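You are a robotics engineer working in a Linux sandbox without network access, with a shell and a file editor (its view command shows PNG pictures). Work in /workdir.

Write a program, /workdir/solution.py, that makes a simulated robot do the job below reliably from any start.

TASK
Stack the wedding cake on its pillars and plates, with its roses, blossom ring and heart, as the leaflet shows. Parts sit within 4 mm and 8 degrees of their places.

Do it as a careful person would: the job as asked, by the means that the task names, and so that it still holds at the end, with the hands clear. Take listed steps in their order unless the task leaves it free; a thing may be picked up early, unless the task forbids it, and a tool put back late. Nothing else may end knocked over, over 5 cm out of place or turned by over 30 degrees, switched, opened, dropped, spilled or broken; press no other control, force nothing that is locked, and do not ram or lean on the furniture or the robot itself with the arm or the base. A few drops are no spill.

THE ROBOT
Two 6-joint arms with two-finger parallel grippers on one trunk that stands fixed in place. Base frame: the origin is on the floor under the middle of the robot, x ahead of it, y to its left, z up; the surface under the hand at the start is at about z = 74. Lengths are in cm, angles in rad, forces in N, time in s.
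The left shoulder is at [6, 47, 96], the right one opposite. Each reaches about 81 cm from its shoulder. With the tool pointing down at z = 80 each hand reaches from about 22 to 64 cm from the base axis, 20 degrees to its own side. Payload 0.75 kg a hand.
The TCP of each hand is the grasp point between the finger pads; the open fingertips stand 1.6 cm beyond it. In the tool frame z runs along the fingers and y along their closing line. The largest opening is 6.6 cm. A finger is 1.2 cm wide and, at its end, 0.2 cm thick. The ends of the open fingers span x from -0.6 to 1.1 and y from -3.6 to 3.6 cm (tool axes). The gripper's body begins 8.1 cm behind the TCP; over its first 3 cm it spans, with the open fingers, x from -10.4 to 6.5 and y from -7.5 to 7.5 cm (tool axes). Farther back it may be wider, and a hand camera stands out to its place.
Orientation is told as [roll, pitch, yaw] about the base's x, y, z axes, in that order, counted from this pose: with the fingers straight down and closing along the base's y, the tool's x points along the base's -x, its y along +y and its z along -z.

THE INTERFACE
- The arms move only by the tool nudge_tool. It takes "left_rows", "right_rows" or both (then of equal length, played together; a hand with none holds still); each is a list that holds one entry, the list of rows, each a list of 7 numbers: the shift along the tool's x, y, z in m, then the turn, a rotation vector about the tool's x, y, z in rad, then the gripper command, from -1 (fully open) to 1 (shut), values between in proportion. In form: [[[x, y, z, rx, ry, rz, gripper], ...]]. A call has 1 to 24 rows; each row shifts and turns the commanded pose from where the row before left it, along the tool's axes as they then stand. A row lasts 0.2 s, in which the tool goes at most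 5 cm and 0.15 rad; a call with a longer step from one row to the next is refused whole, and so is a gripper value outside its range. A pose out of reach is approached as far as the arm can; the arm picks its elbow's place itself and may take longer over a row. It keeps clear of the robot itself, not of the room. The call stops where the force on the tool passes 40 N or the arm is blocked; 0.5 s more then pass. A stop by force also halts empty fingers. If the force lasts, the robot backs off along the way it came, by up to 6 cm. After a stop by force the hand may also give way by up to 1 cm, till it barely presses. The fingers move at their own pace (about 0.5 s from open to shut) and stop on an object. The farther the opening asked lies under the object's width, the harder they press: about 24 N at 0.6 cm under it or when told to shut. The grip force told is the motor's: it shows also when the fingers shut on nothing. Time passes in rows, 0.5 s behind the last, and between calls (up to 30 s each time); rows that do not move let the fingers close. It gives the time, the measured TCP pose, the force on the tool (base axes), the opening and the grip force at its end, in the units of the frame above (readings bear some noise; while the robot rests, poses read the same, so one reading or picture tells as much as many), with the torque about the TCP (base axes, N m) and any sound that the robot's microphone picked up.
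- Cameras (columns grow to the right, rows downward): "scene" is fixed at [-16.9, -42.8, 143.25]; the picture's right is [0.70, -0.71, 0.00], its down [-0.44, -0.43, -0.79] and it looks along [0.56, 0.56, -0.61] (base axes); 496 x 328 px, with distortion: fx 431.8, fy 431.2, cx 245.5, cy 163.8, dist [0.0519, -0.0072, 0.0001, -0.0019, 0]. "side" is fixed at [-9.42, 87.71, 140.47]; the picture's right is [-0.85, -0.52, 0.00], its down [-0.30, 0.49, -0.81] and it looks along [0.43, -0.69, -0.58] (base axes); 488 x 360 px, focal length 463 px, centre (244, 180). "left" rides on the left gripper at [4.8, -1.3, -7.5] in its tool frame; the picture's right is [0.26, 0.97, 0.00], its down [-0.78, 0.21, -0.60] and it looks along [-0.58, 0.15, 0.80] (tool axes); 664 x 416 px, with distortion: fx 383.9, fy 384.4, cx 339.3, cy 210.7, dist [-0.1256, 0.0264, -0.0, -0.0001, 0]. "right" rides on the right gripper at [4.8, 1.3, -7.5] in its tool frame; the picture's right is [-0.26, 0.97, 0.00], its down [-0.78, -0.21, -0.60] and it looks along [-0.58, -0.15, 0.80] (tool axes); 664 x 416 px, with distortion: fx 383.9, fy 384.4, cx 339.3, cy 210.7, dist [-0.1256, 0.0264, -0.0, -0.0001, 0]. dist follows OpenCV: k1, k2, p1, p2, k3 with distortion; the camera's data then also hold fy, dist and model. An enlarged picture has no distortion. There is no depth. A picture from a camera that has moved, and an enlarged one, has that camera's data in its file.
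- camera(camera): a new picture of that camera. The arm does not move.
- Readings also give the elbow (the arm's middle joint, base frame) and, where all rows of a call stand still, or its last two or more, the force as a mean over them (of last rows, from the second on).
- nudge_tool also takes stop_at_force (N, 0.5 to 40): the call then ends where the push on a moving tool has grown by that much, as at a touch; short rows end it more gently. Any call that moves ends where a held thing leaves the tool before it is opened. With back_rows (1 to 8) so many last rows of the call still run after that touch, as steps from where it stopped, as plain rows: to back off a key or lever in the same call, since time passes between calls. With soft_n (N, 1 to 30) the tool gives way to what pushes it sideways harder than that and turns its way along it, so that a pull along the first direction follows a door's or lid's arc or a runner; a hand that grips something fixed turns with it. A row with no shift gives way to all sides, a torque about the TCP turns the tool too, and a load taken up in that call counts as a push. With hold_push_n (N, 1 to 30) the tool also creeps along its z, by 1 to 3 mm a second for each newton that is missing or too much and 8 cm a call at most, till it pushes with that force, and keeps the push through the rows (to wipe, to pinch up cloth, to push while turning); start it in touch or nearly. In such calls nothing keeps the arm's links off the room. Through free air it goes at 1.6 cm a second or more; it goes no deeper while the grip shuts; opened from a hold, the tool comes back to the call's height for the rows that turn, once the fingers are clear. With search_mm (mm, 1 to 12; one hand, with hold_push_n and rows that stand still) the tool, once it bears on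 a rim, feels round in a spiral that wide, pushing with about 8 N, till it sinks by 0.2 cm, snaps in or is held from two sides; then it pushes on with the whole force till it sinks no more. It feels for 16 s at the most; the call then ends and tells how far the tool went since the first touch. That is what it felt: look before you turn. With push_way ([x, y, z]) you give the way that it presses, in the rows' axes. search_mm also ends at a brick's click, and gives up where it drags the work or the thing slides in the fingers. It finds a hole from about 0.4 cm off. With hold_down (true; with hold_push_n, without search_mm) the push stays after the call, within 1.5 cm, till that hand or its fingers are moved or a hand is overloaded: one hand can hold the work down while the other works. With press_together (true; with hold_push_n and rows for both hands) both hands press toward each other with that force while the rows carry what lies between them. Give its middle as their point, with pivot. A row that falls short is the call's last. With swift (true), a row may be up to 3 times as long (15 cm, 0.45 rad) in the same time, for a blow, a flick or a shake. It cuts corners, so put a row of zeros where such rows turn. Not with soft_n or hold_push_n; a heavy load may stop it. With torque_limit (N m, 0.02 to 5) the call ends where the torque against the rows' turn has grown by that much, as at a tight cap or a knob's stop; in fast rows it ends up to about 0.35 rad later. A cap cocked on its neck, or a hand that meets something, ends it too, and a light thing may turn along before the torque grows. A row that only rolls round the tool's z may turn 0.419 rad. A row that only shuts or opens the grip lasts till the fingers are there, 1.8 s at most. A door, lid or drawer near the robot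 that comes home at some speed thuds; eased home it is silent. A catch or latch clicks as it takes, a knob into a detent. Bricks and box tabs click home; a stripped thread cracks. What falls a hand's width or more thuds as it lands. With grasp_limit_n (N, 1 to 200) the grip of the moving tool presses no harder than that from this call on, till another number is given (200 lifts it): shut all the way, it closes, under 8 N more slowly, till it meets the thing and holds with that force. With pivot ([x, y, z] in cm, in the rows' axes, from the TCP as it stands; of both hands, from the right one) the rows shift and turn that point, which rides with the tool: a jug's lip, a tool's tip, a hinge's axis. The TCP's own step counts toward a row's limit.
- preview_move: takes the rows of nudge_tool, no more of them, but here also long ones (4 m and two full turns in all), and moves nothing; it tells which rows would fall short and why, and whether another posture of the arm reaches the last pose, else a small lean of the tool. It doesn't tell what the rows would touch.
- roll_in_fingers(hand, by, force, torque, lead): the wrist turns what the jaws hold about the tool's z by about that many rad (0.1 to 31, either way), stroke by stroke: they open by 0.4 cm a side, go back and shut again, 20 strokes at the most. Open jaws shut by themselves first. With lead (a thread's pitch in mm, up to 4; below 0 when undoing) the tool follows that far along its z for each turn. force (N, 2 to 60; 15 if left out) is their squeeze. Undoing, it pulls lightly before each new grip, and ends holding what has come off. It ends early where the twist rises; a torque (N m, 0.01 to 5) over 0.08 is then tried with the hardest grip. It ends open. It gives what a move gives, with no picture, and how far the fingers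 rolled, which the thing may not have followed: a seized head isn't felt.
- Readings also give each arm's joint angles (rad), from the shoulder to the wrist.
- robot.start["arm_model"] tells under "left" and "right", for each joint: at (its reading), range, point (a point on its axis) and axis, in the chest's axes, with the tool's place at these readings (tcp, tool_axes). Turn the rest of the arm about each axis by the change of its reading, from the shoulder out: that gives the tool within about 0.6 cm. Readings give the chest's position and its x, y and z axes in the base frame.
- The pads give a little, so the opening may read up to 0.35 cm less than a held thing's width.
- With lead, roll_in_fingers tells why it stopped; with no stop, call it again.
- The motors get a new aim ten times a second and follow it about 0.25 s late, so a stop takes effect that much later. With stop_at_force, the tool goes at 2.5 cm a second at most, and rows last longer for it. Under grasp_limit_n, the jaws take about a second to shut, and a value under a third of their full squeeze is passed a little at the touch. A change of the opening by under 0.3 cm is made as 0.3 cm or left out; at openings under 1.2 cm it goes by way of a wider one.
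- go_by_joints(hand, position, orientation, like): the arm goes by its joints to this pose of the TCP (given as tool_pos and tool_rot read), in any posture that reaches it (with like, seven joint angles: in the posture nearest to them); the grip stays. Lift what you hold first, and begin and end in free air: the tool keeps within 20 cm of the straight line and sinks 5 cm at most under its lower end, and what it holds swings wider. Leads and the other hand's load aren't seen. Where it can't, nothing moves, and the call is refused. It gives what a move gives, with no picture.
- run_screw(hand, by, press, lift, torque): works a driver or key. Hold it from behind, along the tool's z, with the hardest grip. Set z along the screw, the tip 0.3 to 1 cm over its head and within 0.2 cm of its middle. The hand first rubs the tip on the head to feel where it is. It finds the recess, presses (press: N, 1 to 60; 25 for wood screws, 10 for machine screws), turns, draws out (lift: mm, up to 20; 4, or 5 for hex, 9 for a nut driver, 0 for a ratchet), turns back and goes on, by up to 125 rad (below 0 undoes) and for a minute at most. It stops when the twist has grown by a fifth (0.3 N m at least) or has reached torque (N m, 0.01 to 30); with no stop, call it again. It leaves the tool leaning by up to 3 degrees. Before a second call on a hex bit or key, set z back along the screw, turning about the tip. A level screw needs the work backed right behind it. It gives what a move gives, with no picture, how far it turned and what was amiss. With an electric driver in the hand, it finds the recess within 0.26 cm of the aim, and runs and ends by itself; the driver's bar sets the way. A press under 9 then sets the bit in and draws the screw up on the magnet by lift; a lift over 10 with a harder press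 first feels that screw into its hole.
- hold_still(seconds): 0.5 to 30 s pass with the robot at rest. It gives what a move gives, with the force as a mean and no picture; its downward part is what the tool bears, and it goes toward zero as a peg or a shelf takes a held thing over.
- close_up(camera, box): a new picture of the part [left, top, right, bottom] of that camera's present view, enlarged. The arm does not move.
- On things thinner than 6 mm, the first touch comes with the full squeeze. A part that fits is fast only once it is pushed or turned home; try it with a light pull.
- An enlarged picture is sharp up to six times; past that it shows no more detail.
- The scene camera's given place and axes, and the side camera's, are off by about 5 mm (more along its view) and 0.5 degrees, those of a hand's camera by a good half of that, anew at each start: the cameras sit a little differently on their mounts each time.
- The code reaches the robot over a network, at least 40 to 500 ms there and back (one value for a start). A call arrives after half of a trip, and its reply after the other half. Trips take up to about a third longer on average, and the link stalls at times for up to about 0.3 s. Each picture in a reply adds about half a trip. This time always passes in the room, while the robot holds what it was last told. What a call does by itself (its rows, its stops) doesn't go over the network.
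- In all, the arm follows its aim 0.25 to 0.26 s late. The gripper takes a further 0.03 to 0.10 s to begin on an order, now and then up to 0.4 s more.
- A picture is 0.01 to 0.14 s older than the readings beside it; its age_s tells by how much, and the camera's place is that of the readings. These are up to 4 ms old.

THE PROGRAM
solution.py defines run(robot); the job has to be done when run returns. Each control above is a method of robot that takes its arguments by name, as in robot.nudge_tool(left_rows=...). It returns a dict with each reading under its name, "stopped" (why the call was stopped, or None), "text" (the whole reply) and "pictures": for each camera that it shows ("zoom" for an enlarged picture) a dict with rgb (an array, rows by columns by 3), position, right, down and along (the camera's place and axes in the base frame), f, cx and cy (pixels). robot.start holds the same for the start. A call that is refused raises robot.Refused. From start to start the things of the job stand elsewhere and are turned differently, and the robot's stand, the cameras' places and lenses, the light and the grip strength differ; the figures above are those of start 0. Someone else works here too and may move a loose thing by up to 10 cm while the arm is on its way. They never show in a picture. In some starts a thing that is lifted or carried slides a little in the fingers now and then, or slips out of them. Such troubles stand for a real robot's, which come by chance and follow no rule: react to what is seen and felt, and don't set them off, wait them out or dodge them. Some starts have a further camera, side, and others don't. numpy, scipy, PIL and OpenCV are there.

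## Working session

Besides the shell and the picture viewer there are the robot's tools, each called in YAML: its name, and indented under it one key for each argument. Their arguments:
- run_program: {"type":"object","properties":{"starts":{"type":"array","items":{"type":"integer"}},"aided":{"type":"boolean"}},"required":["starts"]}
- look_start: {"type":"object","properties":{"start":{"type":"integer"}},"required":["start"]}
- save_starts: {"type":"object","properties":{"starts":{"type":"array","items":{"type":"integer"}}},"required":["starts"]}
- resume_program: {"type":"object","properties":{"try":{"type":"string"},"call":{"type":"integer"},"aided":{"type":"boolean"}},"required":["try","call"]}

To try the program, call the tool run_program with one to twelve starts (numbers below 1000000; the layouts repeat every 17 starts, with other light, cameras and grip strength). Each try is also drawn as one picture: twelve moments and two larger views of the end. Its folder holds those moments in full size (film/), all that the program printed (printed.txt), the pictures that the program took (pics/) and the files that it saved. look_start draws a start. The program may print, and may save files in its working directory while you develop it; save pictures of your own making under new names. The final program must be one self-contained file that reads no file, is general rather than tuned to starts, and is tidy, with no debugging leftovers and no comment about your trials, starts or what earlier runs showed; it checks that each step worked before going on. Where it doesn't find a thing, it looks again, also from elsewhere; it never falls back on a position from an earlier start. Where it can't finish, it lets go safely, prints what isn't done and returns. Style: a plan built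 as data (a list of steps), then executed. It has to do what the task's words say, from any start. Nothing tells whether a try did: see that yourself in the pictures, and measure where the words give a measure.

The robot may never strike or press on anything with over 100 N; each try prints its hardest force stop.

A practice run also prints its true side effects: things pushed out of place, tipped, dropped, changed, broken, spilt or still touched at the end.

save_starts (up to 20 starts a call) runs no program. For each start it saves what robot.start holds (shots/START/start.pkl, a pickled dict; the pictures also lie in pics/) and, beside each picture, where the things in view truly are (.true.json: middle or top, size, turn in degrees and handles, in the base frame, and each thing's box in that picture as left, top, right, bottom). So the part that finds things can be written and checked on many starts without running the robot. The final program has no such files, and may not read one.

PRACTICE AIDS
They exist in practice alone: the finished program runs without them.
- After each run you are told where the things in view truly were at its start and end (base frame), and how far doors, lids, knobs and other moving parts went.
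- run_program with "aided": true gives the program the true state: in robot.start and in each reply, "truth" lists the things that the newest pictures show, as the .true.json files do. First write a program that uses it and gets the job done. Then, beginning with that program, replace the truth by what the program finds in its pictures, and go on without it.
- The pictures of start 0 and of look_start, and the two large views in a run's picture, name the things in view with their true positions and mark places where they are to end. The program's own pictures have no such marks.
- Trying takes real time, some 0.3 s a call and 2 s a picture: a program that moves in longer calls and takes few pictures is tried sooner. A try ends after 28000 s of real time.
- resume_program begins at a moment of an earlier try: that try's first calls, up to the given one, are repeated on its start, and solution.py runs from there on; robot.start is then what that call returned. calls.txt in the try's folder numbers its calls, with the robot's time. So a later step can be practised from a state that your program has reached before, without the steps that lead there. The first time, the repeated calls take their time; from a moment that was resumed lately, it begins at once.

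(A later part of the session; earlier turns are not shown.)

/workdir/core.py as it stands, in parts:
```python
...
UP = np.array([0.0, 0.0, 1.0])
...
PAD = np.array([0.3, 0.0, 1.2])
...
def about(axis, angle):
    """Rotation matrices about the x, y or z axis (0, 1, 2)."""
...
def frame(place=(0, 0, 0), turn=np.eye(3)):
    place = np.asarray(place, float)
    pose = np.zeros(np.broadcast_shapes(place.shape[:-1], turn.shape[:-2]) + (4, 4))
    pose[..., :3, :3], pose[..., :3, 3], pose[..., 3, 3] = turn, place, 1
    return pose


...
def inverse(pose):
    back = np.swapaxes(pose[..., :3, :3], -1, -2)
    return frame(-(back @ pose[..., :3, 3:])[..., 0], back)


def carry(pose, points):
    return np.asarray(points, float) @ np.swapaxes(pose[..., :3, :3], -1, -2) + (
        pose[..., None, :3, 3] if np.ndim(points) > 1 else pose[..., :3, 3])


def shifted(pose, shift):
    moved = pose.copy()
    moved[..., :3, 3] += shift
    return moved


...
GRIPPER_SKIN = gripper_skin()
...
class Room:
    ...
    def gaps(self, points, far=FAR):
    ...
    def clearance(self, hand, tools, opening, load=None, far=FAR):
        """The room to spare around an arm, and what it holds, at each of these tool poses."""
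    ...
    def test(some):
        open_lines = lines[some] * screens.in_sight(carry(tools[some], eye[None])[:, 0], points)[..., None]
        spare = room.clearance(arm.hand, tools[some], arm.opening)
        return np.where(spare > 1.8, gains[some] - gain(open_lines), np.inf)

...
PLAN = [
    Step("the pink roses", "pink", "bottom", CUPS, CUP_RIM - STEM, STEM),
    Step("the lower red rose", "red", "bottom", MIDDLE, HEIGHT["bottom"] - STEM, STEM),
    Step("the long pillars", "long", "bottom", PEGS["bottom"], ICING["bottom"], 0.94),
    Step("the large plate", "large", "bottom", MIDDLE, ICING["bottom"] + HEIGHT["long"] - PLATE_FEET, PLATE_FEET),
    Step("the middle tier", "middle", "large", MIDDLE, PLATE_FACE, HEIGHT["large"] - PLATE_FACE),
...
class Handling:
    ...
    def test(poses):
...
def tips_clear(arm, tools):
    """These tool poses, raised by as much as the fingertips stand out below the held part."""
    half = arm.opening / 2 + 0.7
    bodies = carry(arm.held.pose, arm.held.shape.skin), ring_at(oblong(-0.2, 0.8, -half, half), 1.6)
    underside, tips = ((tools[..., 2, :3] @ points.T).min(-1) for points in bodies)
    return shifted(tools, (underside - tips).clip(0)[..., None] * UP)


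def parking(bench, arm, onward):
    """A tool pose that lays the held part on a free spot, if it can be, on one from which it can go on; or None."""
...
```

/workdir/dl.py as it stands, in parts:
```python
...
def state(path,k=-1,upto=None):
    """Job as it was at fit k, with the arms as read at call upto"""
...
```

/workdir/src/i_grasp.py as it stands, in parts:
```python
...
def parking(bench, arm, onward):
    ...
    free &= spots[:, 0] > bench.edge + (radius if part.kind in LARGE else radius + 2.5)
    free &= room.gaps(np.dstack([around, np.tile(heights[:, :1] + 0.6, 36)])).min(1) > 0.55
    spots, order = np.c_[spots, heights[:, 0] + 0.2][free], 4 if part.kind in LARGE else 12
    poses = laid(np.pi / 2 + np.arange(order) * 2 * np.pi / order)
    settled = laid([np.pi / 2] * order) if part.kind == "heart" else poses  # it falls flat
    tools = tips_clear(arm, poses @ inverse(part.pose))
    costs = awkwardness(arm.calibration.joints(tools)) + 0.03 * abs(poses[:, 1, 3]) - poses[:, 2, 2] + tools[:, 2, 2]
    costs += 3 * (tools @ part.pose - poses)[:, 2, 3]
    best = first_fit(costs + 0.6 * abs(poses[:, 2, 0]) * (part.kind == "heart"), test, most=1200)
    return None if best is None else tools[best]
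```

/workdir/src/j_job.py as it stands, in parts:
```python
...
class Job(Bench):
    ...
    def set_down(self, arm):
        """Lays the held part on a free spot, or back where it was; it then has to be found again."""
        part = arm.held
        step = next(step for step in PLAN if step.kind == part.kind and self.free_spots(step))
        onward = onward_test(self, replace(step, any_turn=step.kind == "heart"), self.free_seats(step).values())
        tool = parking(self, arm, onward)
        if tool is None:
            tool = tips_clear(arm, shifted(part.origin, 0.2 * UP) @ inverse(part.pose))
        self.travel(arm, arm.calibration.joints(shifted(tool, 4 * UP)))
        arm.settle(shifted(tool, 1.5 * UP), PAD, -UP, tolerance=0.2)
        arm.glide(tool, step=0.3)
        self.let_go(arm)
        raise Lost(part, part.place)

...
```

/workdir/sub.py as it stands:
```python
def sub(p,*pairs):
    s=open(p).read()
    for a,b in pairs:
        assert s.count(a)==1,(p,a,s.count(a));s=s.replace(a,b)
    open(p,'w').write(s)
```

```bash
cd /workdir && cat src/e_room.py; cat dl.py; cat mk.sh
```

```text
# ---------------------------------------------------------------- clearance, routes and viewpoints

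def skin(solid, step):
    """Points all over a solid that is lofted between two four-cornered rings."""
    def shares(one, two):
        return np.linspace(0, 1, int(np.ceil(np.linalg.norm(two - one, axis=-1).max() / step)) + 1)

    low, high = solid.rings
    points = []
    for share in shares(low, high):
        a, b, c, d = low + share * (high - low)
        u, v = shares(a, b)[:, None, None], shares(a, d)[:, None]
        sheet = (1 - v) * (a + u * (b - a)) + v * (d + u * (c - d))
        points += [sheet.reshape(-1, 3)] if share in (0, 1) else [sheet[0], sheet[-1], sheet[1:-1, 0], sheet[1:-1, -1]]
    return np.vstack(points)


def gripper_skin():
    """Rows of: a point of the shut gripper, how it moves with the opening, and the room that it wants."""
    blade, knuckle, heel = SHAPES["finger+"].solids
    finger_points = np.vstack([skin(blade, 0.7), knuckle.rings[:, ::2].reshape(-1, 3), skin(heel, 1.7)])
    body = np.vstack([skin(solid, 2.3) for solid in SHAPES["hand"].solids])
    points = np.vstack([finger_points, finger_points * [1, -1, 1], body])
    travel = np.r_[np.full(len(finger_points), 0.5), np.full(len(finger_points), -0.5), np.zeros(len(body))]
    return np.c_[points, travel, 0.5 * ramp(points[:, 2], 0, -9)]


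GRIPPER_SKIN = gripper_skin()
FAR = 2.5
MARGINS = (1.7, 1.0, 0.5), (4.5, 3.5, 2.5), (7.0, 5.5)  # for a route, and for wider ones where the robot balks at it
REST = np.array([-0.15, -0.2, 1.75, 0.0, 1.35, 0.0])
ALOFT = np.array([-0.1, 1.15, 0.0, 1.45])
DETOURS = np.array([  # up, toward the shoulder, back along the fingers
    (3, 0, 0), (7, 0, 0), (6, 5, 0), (13, 0, 0), (12, 8, 0), (20, 4, 0), (20, 14, 0), (3, 12, 0), (28, 10, 0),
    (1, 0, 5), (4, 0, 10)])


def arm_points(hand, tools):
    """The elbow and the wrist for these tool poses."""
    q = np.nan_to_num(joints_for(hand, tools))
    elbow = SHOULDER[hand] + about(2, -SIDE[hand] * q[..., 0]) @ about(1, q[..., 1]) @ UPPER_ARM
    return elbow, tools[..., :3, 3] - WRIST_TO_TCP * tools[..., :3, 2]


def gripper_bodies(tool, opening):
    return [(SHAPES["hand"], tool), *((finger.shape, tool @ finger.pose) for finger in fingers_of(None, opening))]


def arm_bodies(hand, tool, opening):
    elbow, wrist = arm_points(hand, tool)
    return [*gripper_bodies(tool, opening), (SHAPES["link"], pointing(elbow, wrist - elbow)),
            (SHAPES["link"], pointing(SHOULDER[hand], elbow - SHOULDER[hand]))]


class Room:
    """The table, the robot's stand and some bodies, each given as a shape and its pose."""

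    def __init__(self, bodies):
        self.bodies = []
        for shape, pose in [(SHAPES["stand"], frame()), *bodies]:
            corners = carry(pose, shape.corners)
            self.bodies.append((shape, inverse(pose), corners.min(0), corners.max(0)))

    def gaps(self, points, far=FAR):
        x, y, z = columns = np.ascontiguousarray(points.reshape(-1, 3).T, np.float32)
        gaps = np.minimum(z - TABLE, far)
        least, most = columns.min(1) - far, columns.max(1) + far
        for shape, back, low, high in self.bodies:
            if (low < most).all() and (high > least).all():
                low, high = np.float32(low - far), np.float32(high + far)
                near = np.flatnonzero((z < high[2]) & (z > low[2]) & (x > low[0]) & (x < high[0])
                                      & (y > low[1]) & (y < high[1]))
                if len(near):
                    gaps[near] = np.minimum(gaps[near], shape.distance(carry(back, columns[:, near].T), far))
        return gaps.reshape(points.shape[:-1])

    def clearance(self, hand, tools, opening, load=None, far=FAR):
        """The room to spare around an arm, and what it holds, at each of these tool poses."""
        points = GRIPPER_SKIN[:, :3] + np.outer(GRIPPER_SKIN[:, 3], [0, opening, 0])
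        spare = (self.gaps(carry(tools, points), far + 0.5) - GRIPPER_SKIN[:, 4]).min(-1)
        elbow, wrist = arm_points(hand, tools)
        forearm = wrist[..., None, :] + np.linspace(0, 1, 7)[:, None] * (elbow - wrist)[..., None, :]
        spare = np.minimum(spare, self.gaps(forearm, far + 4).min(-1) - 4)
        if load is not None:
            spare = np.minimum(spare, self.gaps(carry(tools @ load.pose, load.shape.skin), far).min(-1))
        return spare

    def in_sight(self, eyes, points):
        """Whether each point can be seen from each eye."""
        towards = eyes[:, None] - points
        reach = np.minimum(0.35 * np.arange(1, 17) ** 1.45, np.linalg.norm(towards, axis=-1, keepdims=True) - 3)
        return self.gaps(points[:, None] + unit(towards)[..., None, :] * reach[..., None], 0.1).min(-1) > 0


def awkwardness(q, care=1.0):
    """Zero for an easy posture, growing toward the joints' limits and the arm's singular postures.

    In a stretched arm the joints' friction reads as a force that can stop a move.
    """
    spare = np.minimum(q - JOINT_LOW, JOINT_HIGH - q).min(-1)
    spare = np.minimum.reduce([spare - 0.08 * care, q[..., 2] - 0.5 * care, q[..., 4] - 0.22 * care])
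    return np.where(spare > 0, ramp(spare, 0.35, 0) ** 2 + 1.5 * ramp(q[..., 2], 0.9, 0.55) ** 2, np.inf)


def first_fit(costs, test, batch=24, most=720):
    """The index with the least cost after adding test(indices), which is slow and never below zero."""
    order = np.argsort(costs)[:min(most, np.isfinite(costs).sum())]
    best, least = None, np.inf
    for start in range(0, len(order), batch):
        some = order[start:start + batch]
        if costs[some[0]] >= least:
            break
        total = costs[some] + test(some)
        if total.min() < least:
            best, least = some[total.argmin()], total.min()
    return best


def gazes(arm, target, distances, elevations, rolls=(0.0, 0.7, -0.7, np.pi), aims=(0.3, 0.6), headings=24):
    """Tool poses from which the hand's camera looks at the target."""
    heading, distance, elevation, roll, aim = (grid.ravel() for grid in np.meshgrid(
        np.arange(headings) * 2 * np.pi / headings, distances, np.radians(elevations), rolls, aims))
    sight = tool_turn(heading, np.pi / 2 - elevation, roll)
    turn = sight @ about(1, aim)
    tools = frame(target - sight[:, :, 2] * distance[:, None] - turn @ arm.calibration.mount()[:3, 3], turn)
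    return tools[np.isfinite(awkwardness(arm.calibration.joints(tools)))]


def sight_lines(arm, tools, points):
    """For each tool pose and point, the direction toward it over the distance; zero where the camera misses it."""
    cameras = tools @ arm.calibration.mount()
    local = carry(inverse(cameras), points)
    u, v = (local[..., k] / local[..., 2].clip(1e-3) for k in (0, 1))
    column, row = (np.round((flat + 1) * 20).astype(int).clip(0, 40) for flat in (u, v))
    towards = points - cameras[:, None, :3, 3]
    return towards / (towards ** 2).sum(-1, keepdims=True) * arm.field_of_view()[row, column][..., None]


def insight(lines):
    """What sight lines tell about where their points are, as information matrices."""
    return (lines ** 2).sum(-1)[..., None, None] * np.eye(3) - lines[..., :, None] * lines[..., None, :]


def best_gaze(arm, room, screens, tools, points, known):
    """The tool pose with a clear way in the room that, past the screens, tells most about the points; and that."""
    def gain(lines):
        squares = (np.swapaxes(lines, 0, 1) @ axes) ** 2
        grown = sizes[:, None] + squares.sum(-1, keepdims=True)
        return np.log((grown / sizes[:, None]).prod(-1) * (1 - (squares / grown).sum(-1))).mean(0)

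    def test(some):
        open_lines = lines[some] * screens.in_sight(carry(tools[some], eye[None])[:, 0], points)[..., None]
        spare = room.clearance(arm.hand, tools[some], arm.opening)
        return np.where(spare > 1.8, gains[some] - gain(open_lines), np.inf)

    eye, q = arm.calibration.mount()[:3, 3], arm.calibration.joints(tools)
    (sizes, axes), lines = np.linalg.eigh(known), sight_lines(arm, tools, points)
    gains = gain(lines)
    costs = 0.01 * (abs(q - arm.q) * [3, 3, 2, 1, 1, 1]).max(1) + 0.1 * awkwardness(q) - gains
    for _ in range(8):
        best = first_fit(costs, test)
        if best is None:
            break
        if find_route(arm, room, REST, q[best], margins=[1.7]) is not None:
            shown = screens.in_sight(carry(tools[best], eye)[None], points)[0]
            return tools[best], insight(lines[best] * shown[:, None])
        costs[np.linalg.norm(tools - tools[best], axis=(1, 2)) < 6] = np.inf
    return None, 0.0


def leg(arm, start, end, straight):
    """Closely spaced joint readings from one posture to another, by the joints or along a line."""
    one, two = arm.calibration.tool(start), arm.calibration.tool(end)
    twist = twist_between(one, two)
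    count = int(max(np.linalg.norm(twist[:3]) / 1.5, abs(end - start).max() / 0.06)) + 1
    shares = np.arange(1, count + 1)[:, None] / count
    if not straight:
        return start + shares * (end - start)
    path = np.array([arm.calibration.joints(twisted(one, share * twist)) for share in shares[:-1]] + [end])
    smooth = abs(np.diff(np.vstack([start, path]), axis=0)).max() < 0.25
    return path if smooth and np.isfinite(awkwardness(path[:-1])).all() else None


def paced(path, speed):
    """Every so many readings of a path, starting and ending gently."""
    count = int(np.ceil(len(path) / speed)) + 2
    steps = np.minimum(np.arange(1, count + 1), np.arange(count, 0, -1)).clip(None, 2.5)
    marks = np.cumsum(steps) / steps.sum() * len(path) - 1
    return np.array([np.interp(marks, np.arange(len(path)), angles) for angles in path.T]).T


def find_route(arm, room, start, goal, margins=MARGINS[0]):
    """A clear way between two postures, as a list of joint readings, or None. What is held stays level if it can."""
    def raised(tool):
        ways = np.array([UP, unit((SHOULDER[arm.hand] - tool[:3, 3]) * [1, 1, 0]), -tool[:3, 2]])
        vias = [arm.calibration.joints(shifted(tool, shift)) for shift in DETOURS @ ways]
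        return [[]] + [[via] for via in vias if np.isfinite(awkwardness(via))]

    def passage(one, two, straight):
        """A leg and the least room along it; near the ends, less is wanted."""
        key = (one.tobytes(), two.tobytes(), straight)
        if key not in tried:
            path, least = leg(arm, one, two, straight), -np.inf
            if path is not None:
                tools = np.array([arm.calibration.tool(q) for q in path])
                away = np.linalg.norm(tools[:, None, :3, 3] - ends[:, :3, 3], axis=-1)
                spare = room.clearance(arm.hand, tools, arm.opening, arm.held, far)
                least = spare[spare < (at_ends - 0.15 + 0.25 * (away - 1).clip(0)).min(1)].min(initial=np.inf)
            tried[key] = path, least
        return tried[key]

    ends, far = np.array([arm.calibration.tool(start), arm.calibration.tool(goal)]), max(FAR, margins[0] + 0.1)
    at_ends, tried = room.clearance(arm.hand, ends, arm.opening, arm.held, far), {}
    overhead = [np.r_[q[0], ALOFT, q[5]] for q in (start, goal)]
    ways = [[start, *first, *between, *last, goal] for first in raised(ends[0]) for last in raised(ends[1])
            for between in ([], [REST], overhead)]
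    ways.sort(key=lambda way: (abs(np.diff(way, axis=0)) * [3, 3, 2, 1, 1, 1]).max(1).sum() + 0.05 * len(way))
    for margin, straight, way in itertools.product(margins, (True, False) if arm.held else (False,), ways):
        if all(passage(one, two, straight)[1] >= margin for one, two in zip(way, way[1:])):
            return np.vstack([passage(one, two, straight)[0] for one, two in zip(way, way[1:])])
    return None
import pickle,time,sys,os
from PIL import Image
import core
from core import *
np.set_printoptions(precision=2,suppress=True,linewidth=200)
class Replay:
        s.L=pickle.load(open(path+'/log.pkl','rb'));s.start=s.L[0][2];s.k=0
    def __getattr__(s,n):
        def f(**k):
            s.k+=1
            if s.k>=len(s.L): raise EOFError
            assert s.L[s.k][0]==n,(s.k,n,s.L[s.k][0]);return s.L[s.k][2]
        return f
def rawviews(path):
    R=Replay(path);B=Bench(R);V=[]
    for n,k,r in R.L[1:]:
        if n=='close_up':
            a=B.arms[k['camera']];p=r['pictures']['zoom'];a.q=joints_for(a.hand,camera_pose(p)@inverse(a.calibration.given_mount))
            if a.balance is None: a.balance=white_balance(p['rgb'])
            V.append(View(a.hand,p,{h:e.posture() for h,e in B.arms.items()},a.balance))
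        else:
            for a in B.arms.values():
                a.read(r)
                if a.hand+'_rows' in k: a.slack=Slack()
    return B,V,R.start.get('truth')
def draw(view,things,scene=(),z=1,box=None,fingers=False,gamma=1):
    im=(255*(view.image/255)**gamma).astype(np.uint8);x0=y0=0
    if box is not None: x0,y0,x1,y1=[int(b) for b in box];x0=max(x0,0);y0=max(y0,0);im=im[y0:y1,x0:x1]
    im=cv2.resize(im,None,fx=z,fy=z,interpolation=cv2.INTER_CUBIC if z>=1 else cv2.INTER_AREA)
    sc=list(dict.fromkeys([*scene,*things]))
    for t in list(things)+(view.grippers if fingers else []):
        ln=view.outline(t,sc)
        for p in ln.pixels:
            cv2.circle(im,tuple(np.round(((p-[x0,y0]+0.5)*z-0.5)*16).astype(int).tolist()),10,(255,0,0) if t.holder is None else (0,255,255),-1,cv2.LINE_AA,4)
    return im
def grid(ims,out='view/a.png',cols=3):
    H=max(i.shape[0] for i in ims);W=max(i.shape[1] for i in ims);M=np.zeros((H*((len(ims)+cols-1)//cols),W*cols,3),np.uint8)
    for k,i in enumerate(ims): M[k//cols*H:k//cols*H+i.shape[0],k%cols*W:k%cols*W+i.shape[1]]=i
    Image.fromarray(M).save(out)
def truthpose(t):
    kind={'bot':'bottom','pin':'pink','red':'red','lon':'long','lar':'large','mid':'middle','sho':'short'}[t['name'][:3]]
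    return kind,np.array(t['centre']),t
def calib(path):
    B,V,T=rawviews(path);F=[spot_cake(v) for v in V[:-16]];k=[i for i,f in enumerate(F) if f][0]
    B.cake=cake=Thing('bottom',F[k][0]).expect(spread([3,3,0.01],[0.001,0.001,0.1]));B.things=[cake];U={h:[] for h in HANDS}
    for h in HANDS:
        X=[]
        for v in [v for v in V[k+1:] if v.hand==h][:-8]:
            v.refresh();f=spot_cake(v)
            if f: X.append((v,*f[1:]));U[h].append(v)
        calibrate_on_marks(X,cake);fit(U[h],[cake],loose=[cake] if h=='left' else [],calibrate=True,slide=0.9,reach=(0.4,0.3,0.2))
    C=U['left']+U['right'];fit(C,[cake],loose=[cake],calibrate=True)
    S=[v for h in HANDS for v in [v for v in V if v.hand==h][-8:]]
    for v in V: v.refresh()
    return B,C,S,T,k
import gzip,json
def _ts(s,d): s.__dict__.update(d);s.shape=SHAPES[s.kind]
Thing.__setstate__=_ts
def load(path): return pickle.load(gzip.open(path+'/log.pkl.gz'))
def picfile(path,LOG,call):
    F=sorted((f for f in os.listdir(path+'/pics') if f.endswith('_zoom.png')),key=lambda f:int(f.split('_')[0]))
    return f'{path}/pics/'+F[sum(n=='close_up' for n,_,_ in LOG[:call])]
def getfit(path,k,L=None):
    LOG,FITS=L or load(path);views,things,scene,loose,kw=pickle.loads(FITS[k][1])
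    for v in views:
        rgb=np.array(Image.open(picfile(path,LOG,v.call)).convert('RGB'))
        v.image=cv2.convertScaleAbs(cv2.GaussianBlur(rgb.astype(np.float32),(0,0),0.8)*np.float32(v.balance/np.min(v.balance)))
    return views,things,scene,loose,kw
def showfit(path,ks,z=0.6,cols=4,pre=False,last=None,gamma=0.75):
    L=load(path);ims=[]
    for k in ks:
        views,things,scene,loose,kw=getfit(path,k,L)
        if not pre: fit(views,things,scene,loose,**kw)
        ims+=[draw(v,things,scene,z=z,gamma=gamma) for v in (views[-last:] if last else views)]
    grid(ims,cols=cols)
class Replay2:
        s.path=path;s.L=load(path)[0];s.k=0;s.start=s.L[0][2]
        for c,p in s.start['pictures'].items(): p['rgb']=np.zeros(p['rgb'],np.uint8)
    def __getattr__(s,n):
        def f(**k):
            s.k+=1
            if s.k>=len(s.L): raise EOFError
            assert s.L[s.k][0]==n,(s.k,n,s.L[s.k][0]);r=s.L[s.k][2]
            if n=='close_up': r={'pictures':{'zoom':dict(r['pictures']['zoom'],rgb=np.array(Image.open(picfile(s.path,s.L,s.k)).convert('RGB')))}}
            return r
        return f
def state(path,k=-1,upto=None):
    """Job as it was at fit k, with the arms as read at call upto"""
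    R=Replay2(path);L=load(path);J=Job(R);_,cal=pickle.load(open(path+'/survey.pkl','rb'))
    views,things,scene,loose,kw=getfit(path,k,L);fit(views,things,scene,loose,**kw)
    J.things=scene;J.cake=scene[0];J.unknown=[];J.doubt=(0.25,0.007);J.edge=max(18,J.cake.place[0]-20)
    for t in scene:
        if t.seat: t.seat=([s for s in PLAN if s.name==t.seat[0]][0],t.seat[1])
    for h,a in J.arms.items():
        a.calibration,a.balance=cal[h];a.held=next((t for t in scene if t.holder==h),None)
        for n,_,r in L[0][:upto]:
            if h+'_tool_pos' in r: a.read(r)
    return J
cat src/*.py > core.py
cat core.py "$@" > solution.py
```

```bash
cd /workdir && cat > t87.py <<'E'
from dl import *
import core
J=state('runs/027_start80',131,716);arm=J.arms['left'];part=arm.held;p0=part.pose;step=PLAN[-2]
print(p0, arm.opening)
orig=core.first_fit
def ff(costs,test,batch=24,most=720):
    order=np.argsort(costs)[:np.isfinite(costs).sum()]
    print(' n finite',len(order),'of',len(costs), 'costs',costs[order[[0,min(1200,len(order)-1),-1]]])
    ex=np.concatenate([test(order[s:s+200]) for s in range(0,min(len(order),3000),200)])
    print(' first feasible',np.flatnonzero(np.isfinite(ex))[:5],np.isfinite(ex).sum())
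    return orig(costs,test,batch,most)
core.first_fit=ff
for up,sw in ((0,0),(0.3,0),(0.5,0),(0.7,0),(1.0,0)):
    part.pose=shifted(frame(PAD,about(1,sw))@frame(-PAD)@p0,[0,0,-up]);t=time.time()
    tool=parking(J,arm,lambda p:np.ones(len(p),bool))
    room=J.room(arm,alone=True)
    print(up,sw,'park',None if tool is None else ((tool@part.pose)[:3,3],room.clearance('left',tool[None],arm.opening+1)))
    back=tips_clear(arm,shifted(part.origin,0.2*UP)@inverse(part.pose))
    pts=GRIPPER_SKIN[:, :3] + np.outer(GRIPPER_SKIN[:, 3], [0, arm.opening, 0])
    g=room.gaps(carry(back,pts))-GRIPPER_SKIN[:,4];k=g.argmin();print('  worst',pts[k],carry(back,pts[k]),g[k], 'part at',(back@part.pose)[:3,3])
E
python t87.py; sed -n 1,130p src/c_shapes.py | grep -n -i -A8 "finger\|tray"
```

```text
[[ 0.67 -0.01  0.74 -0.27]
 [ 0.01 -1.   -0.02  0.02]
 [ 0.74  0.02 -0.67  1.51]
 [ 0.    0.    0.    1.  ]] 3.73
 n finite 6420 of 11520 costs [-1.28 -0.1   1.41]
 first feasible [1181 1185 1206 1208 1211] 574
0 0 park (array([37.69, 45.81, 75.06]), array([0.2]))
  worst [-10.4   2.3  -9.3] [35.68 47.16 75.07] -0.1825445294380188 part at [21.75 41.64 75.04]
 n finite 6420 of 11520 costs [-0.68  0.5   1.96]
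 first feasible [1171 1196 1212 1215 1219] 551
0.3 0 park (array([37.69, 45.81, 75.26]), array([0.2]))
  worst [-10.4   2.3  -9.3] [35.47 47.1  75.07] -0.1825866401195526 part at [21.75 41.64 75.25]
 n finite 6444 of 11520 costs [-0.28  0.9   2.34]
 first feasible [1214 1231 1298 1318 1319] 530
0.5 0 park None
  worst [-10.4   2.3  -9.3] [35.33 47.07 75.07] -0.18261471390724182 part at [21.75 41.64 75.38]
 n finite 6432 of 11520 costs [0.12 1.3  2.71]
 first feasible [1169 1180 1216 1220 1260] 543
0.7 0 park (array([37.69, 45.81, 75.53]), array([0.2]))
  worst [-10.4   2.3  -9.3] [35.19 47.03 75.07] -0.18264275789260864 part at [21.75 41.64 75.52]
 n finite 6432 of 11520 costs [0.73 1.9  3.5 ]
 first feasible [1120 1123 1139 1140 1172] 550
1.0 0 park (array([37.69, 45.81, 75.73]), array([0.2]))
  worst [-10.4   2.3  -9.3] [34.98 46.98 75.07] -0.18268486857414246 part at [21.75 41.64 75.73]
12:TRAY_HALF, TRAY_CUP_RIM = np.array([12.5, 13.0]), 0.8 + 1.2
13:TRAY_CUPS = {"left": np.array([[-8.3, -10.1], [-2.7, -10.1], [-2.7, -4.9]]),
14-             "right": np.array([[-8.3, 10.1], [-2.7, 10.1], [-2.7, 4.9], [-8.3, 4.9]])}
15:TRAY_PEGS = {hand: np.array([[x, -SIDE[hand] * y] for x in (2.5, 7.5) for y in (4.9, 10.1)]) for hand in HANDS}
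16-LEAFLET_HALF = 22.2
17-
18-
19-def square(half):
20-    return oblong(-half, half, -half, half)
21-
22-
23-def peg(at, z, paint):
--
72:def tray(hand):
73:    x, y = TRAY_HALF
74-    return Shape([block(-x, x, -y, y, 0, 0.8, "purple", step=0.7, creases=[1], weight=0.5),
75:                  *(lathe([(0.67, 0.8), (0.67, TRAY_CUP_RIM)], "purple", at, 12, weight=0) for at in TRAY_CUPS[hand]),
76:                  *(lathe([(0.42, 0.8), (0.42, 1.74)], "purple", at, 8, weight=0) for at in TRAY_PEGS[hand])])
77-
78-
79:def finger(side):
80:    """One finger in the tool frame, with the jaws shut."""
81-    def mirrored(*rings):
82-        return (np.array(rings) * [1, side, 1])[:, ::side]
83-
84-    root = ring_at(np.array([[-2.18, 0.55], [1.53, 0.55], [1.89, 2.6], [-2.28, 2.6]]), -3.9)
85-    blade = Solid(mirrored(root, ring_at(oblong(-0.19, 0.81, 0.01, 0.14), 1.6)), "dark", step=0.15)
86-    blade.edges[:, 12] = 0
87-    blade.edges = blade.edges[blade.edges[:, 2] > -2.2]
88-    x, z = (circle(1.2, 12) + [1.45, -5.15]).T
--
117:    "left tray": tray("left"),
118:    "right tray": tray("right"),
119-    "leaflet": Shape([Solid([ring_at(oblong(x, x + 0.3, -LEAFLET_HALF, LEAFLET_HALF), z)
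120-                             for x, z in ((0, 0.1), (15.25, 26.5))], "white", step=1.0),
121-                      Solid([ring_at(oblong(x, 15.4, -LEAFLET_HALF - 1.5, LEAFLET_HALF + 1.5), z)
122-                             for x, z in ((0.4, 0.2), (15.3, 26))], "white", weight=0, step=100)]),
123:    "finger+": finger(1),
124:    "finger-": finger(-1),
125-    "hand": blocks((-2.2, 2.2, -7.5, 7.5, -10.5, -7.5), (-3.4, 3.4, -3, 3, -22, -8.5),
126-                   (-10.4, -3.4, -2.3, 2.3, -13, -9.3), (2.2, 6.5, -2.3, 2.3, -9.5, -7.3)),
127-    "link": blocks((-3.2, 3.2, -3.2, 3.2, -3, 33)),
128-    "stand": Shape([block(-25, 18.1, -62, 62, 70, 83, "dark", weight=0, step=100),
129-                    *(lathe([(11, 83), (11, 90), (7, 100)], "dark", at[:2], 12, weight=0) for at in SHOULDER.values())]),
130-}
```

```bash
cd /workdir && cat > /tmp/e.py <<'E'
from sub import sub
sub('src/i_grasp.py',("test, most=1200)","test, most=4000)"))
sub('src/j_job.py',("""            tool = tips_clear(arm, shifted(part.origin, 0.2 * UP) @ inverse(part.pose))
""","""            tool = shifted(part.origin, 0.2 * UP) @ inverse(part.pose)
            spare = self.room(arm, alone=True).clearance(arm.hand, tool[None], arm.opening)[0]
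            tool = shifted(tool, np.clip(-spare, 0, 2.5) * UP)
"""))
E
PYTHONPATH=$PYTHONPATH:. python /tmp/e.py && sh mk.sh && python t86.py
```

```text
ring [-0.27  0.02  1.51] 3.73
0 0 park (array([37.69, 45.81, 75.06]), array([0.2])) back [21.75 41.64 75.04] [-0.18] 25.1s
0.5 0 park (array([37.69, 45.81, 75.4 ]), array([0.2])) back [21.75 41.64 75.38] [-0.18] 25.5s
1.0 0 park (array([37.69, 45.81, 75.73]), array([0.2])) back [21.75 41.64 75.73] [-0.18] 23.9s
0.6 0.9 park (array([25.69, -6.19, 75.45]), array([0.2])) back [21.75 41.64 75.44] [-2.1] 13.6s
1.0 0.9 park (array([25.69, -6.19, 75.85]), array([0.2])) back [21.75 41.64 75.84] [-2.06] 13.1s
```

```bash
cd /workdir && cmp core.py solution.py && md5sum solution.py && python -m pyflakes solution.py 2>&1 | head; grep -n "print(\|open(\|pickle\|truth" solution.py
```

```text
9e67ee22c03245fbf428057160e5e9d0  solution.py
python3.13: No module named pyflakes
2421:        print(f"Stopped, as {trouble}. Not done:", ", ".join(step.name for step in PLAN if job.free_spots(step)))
```

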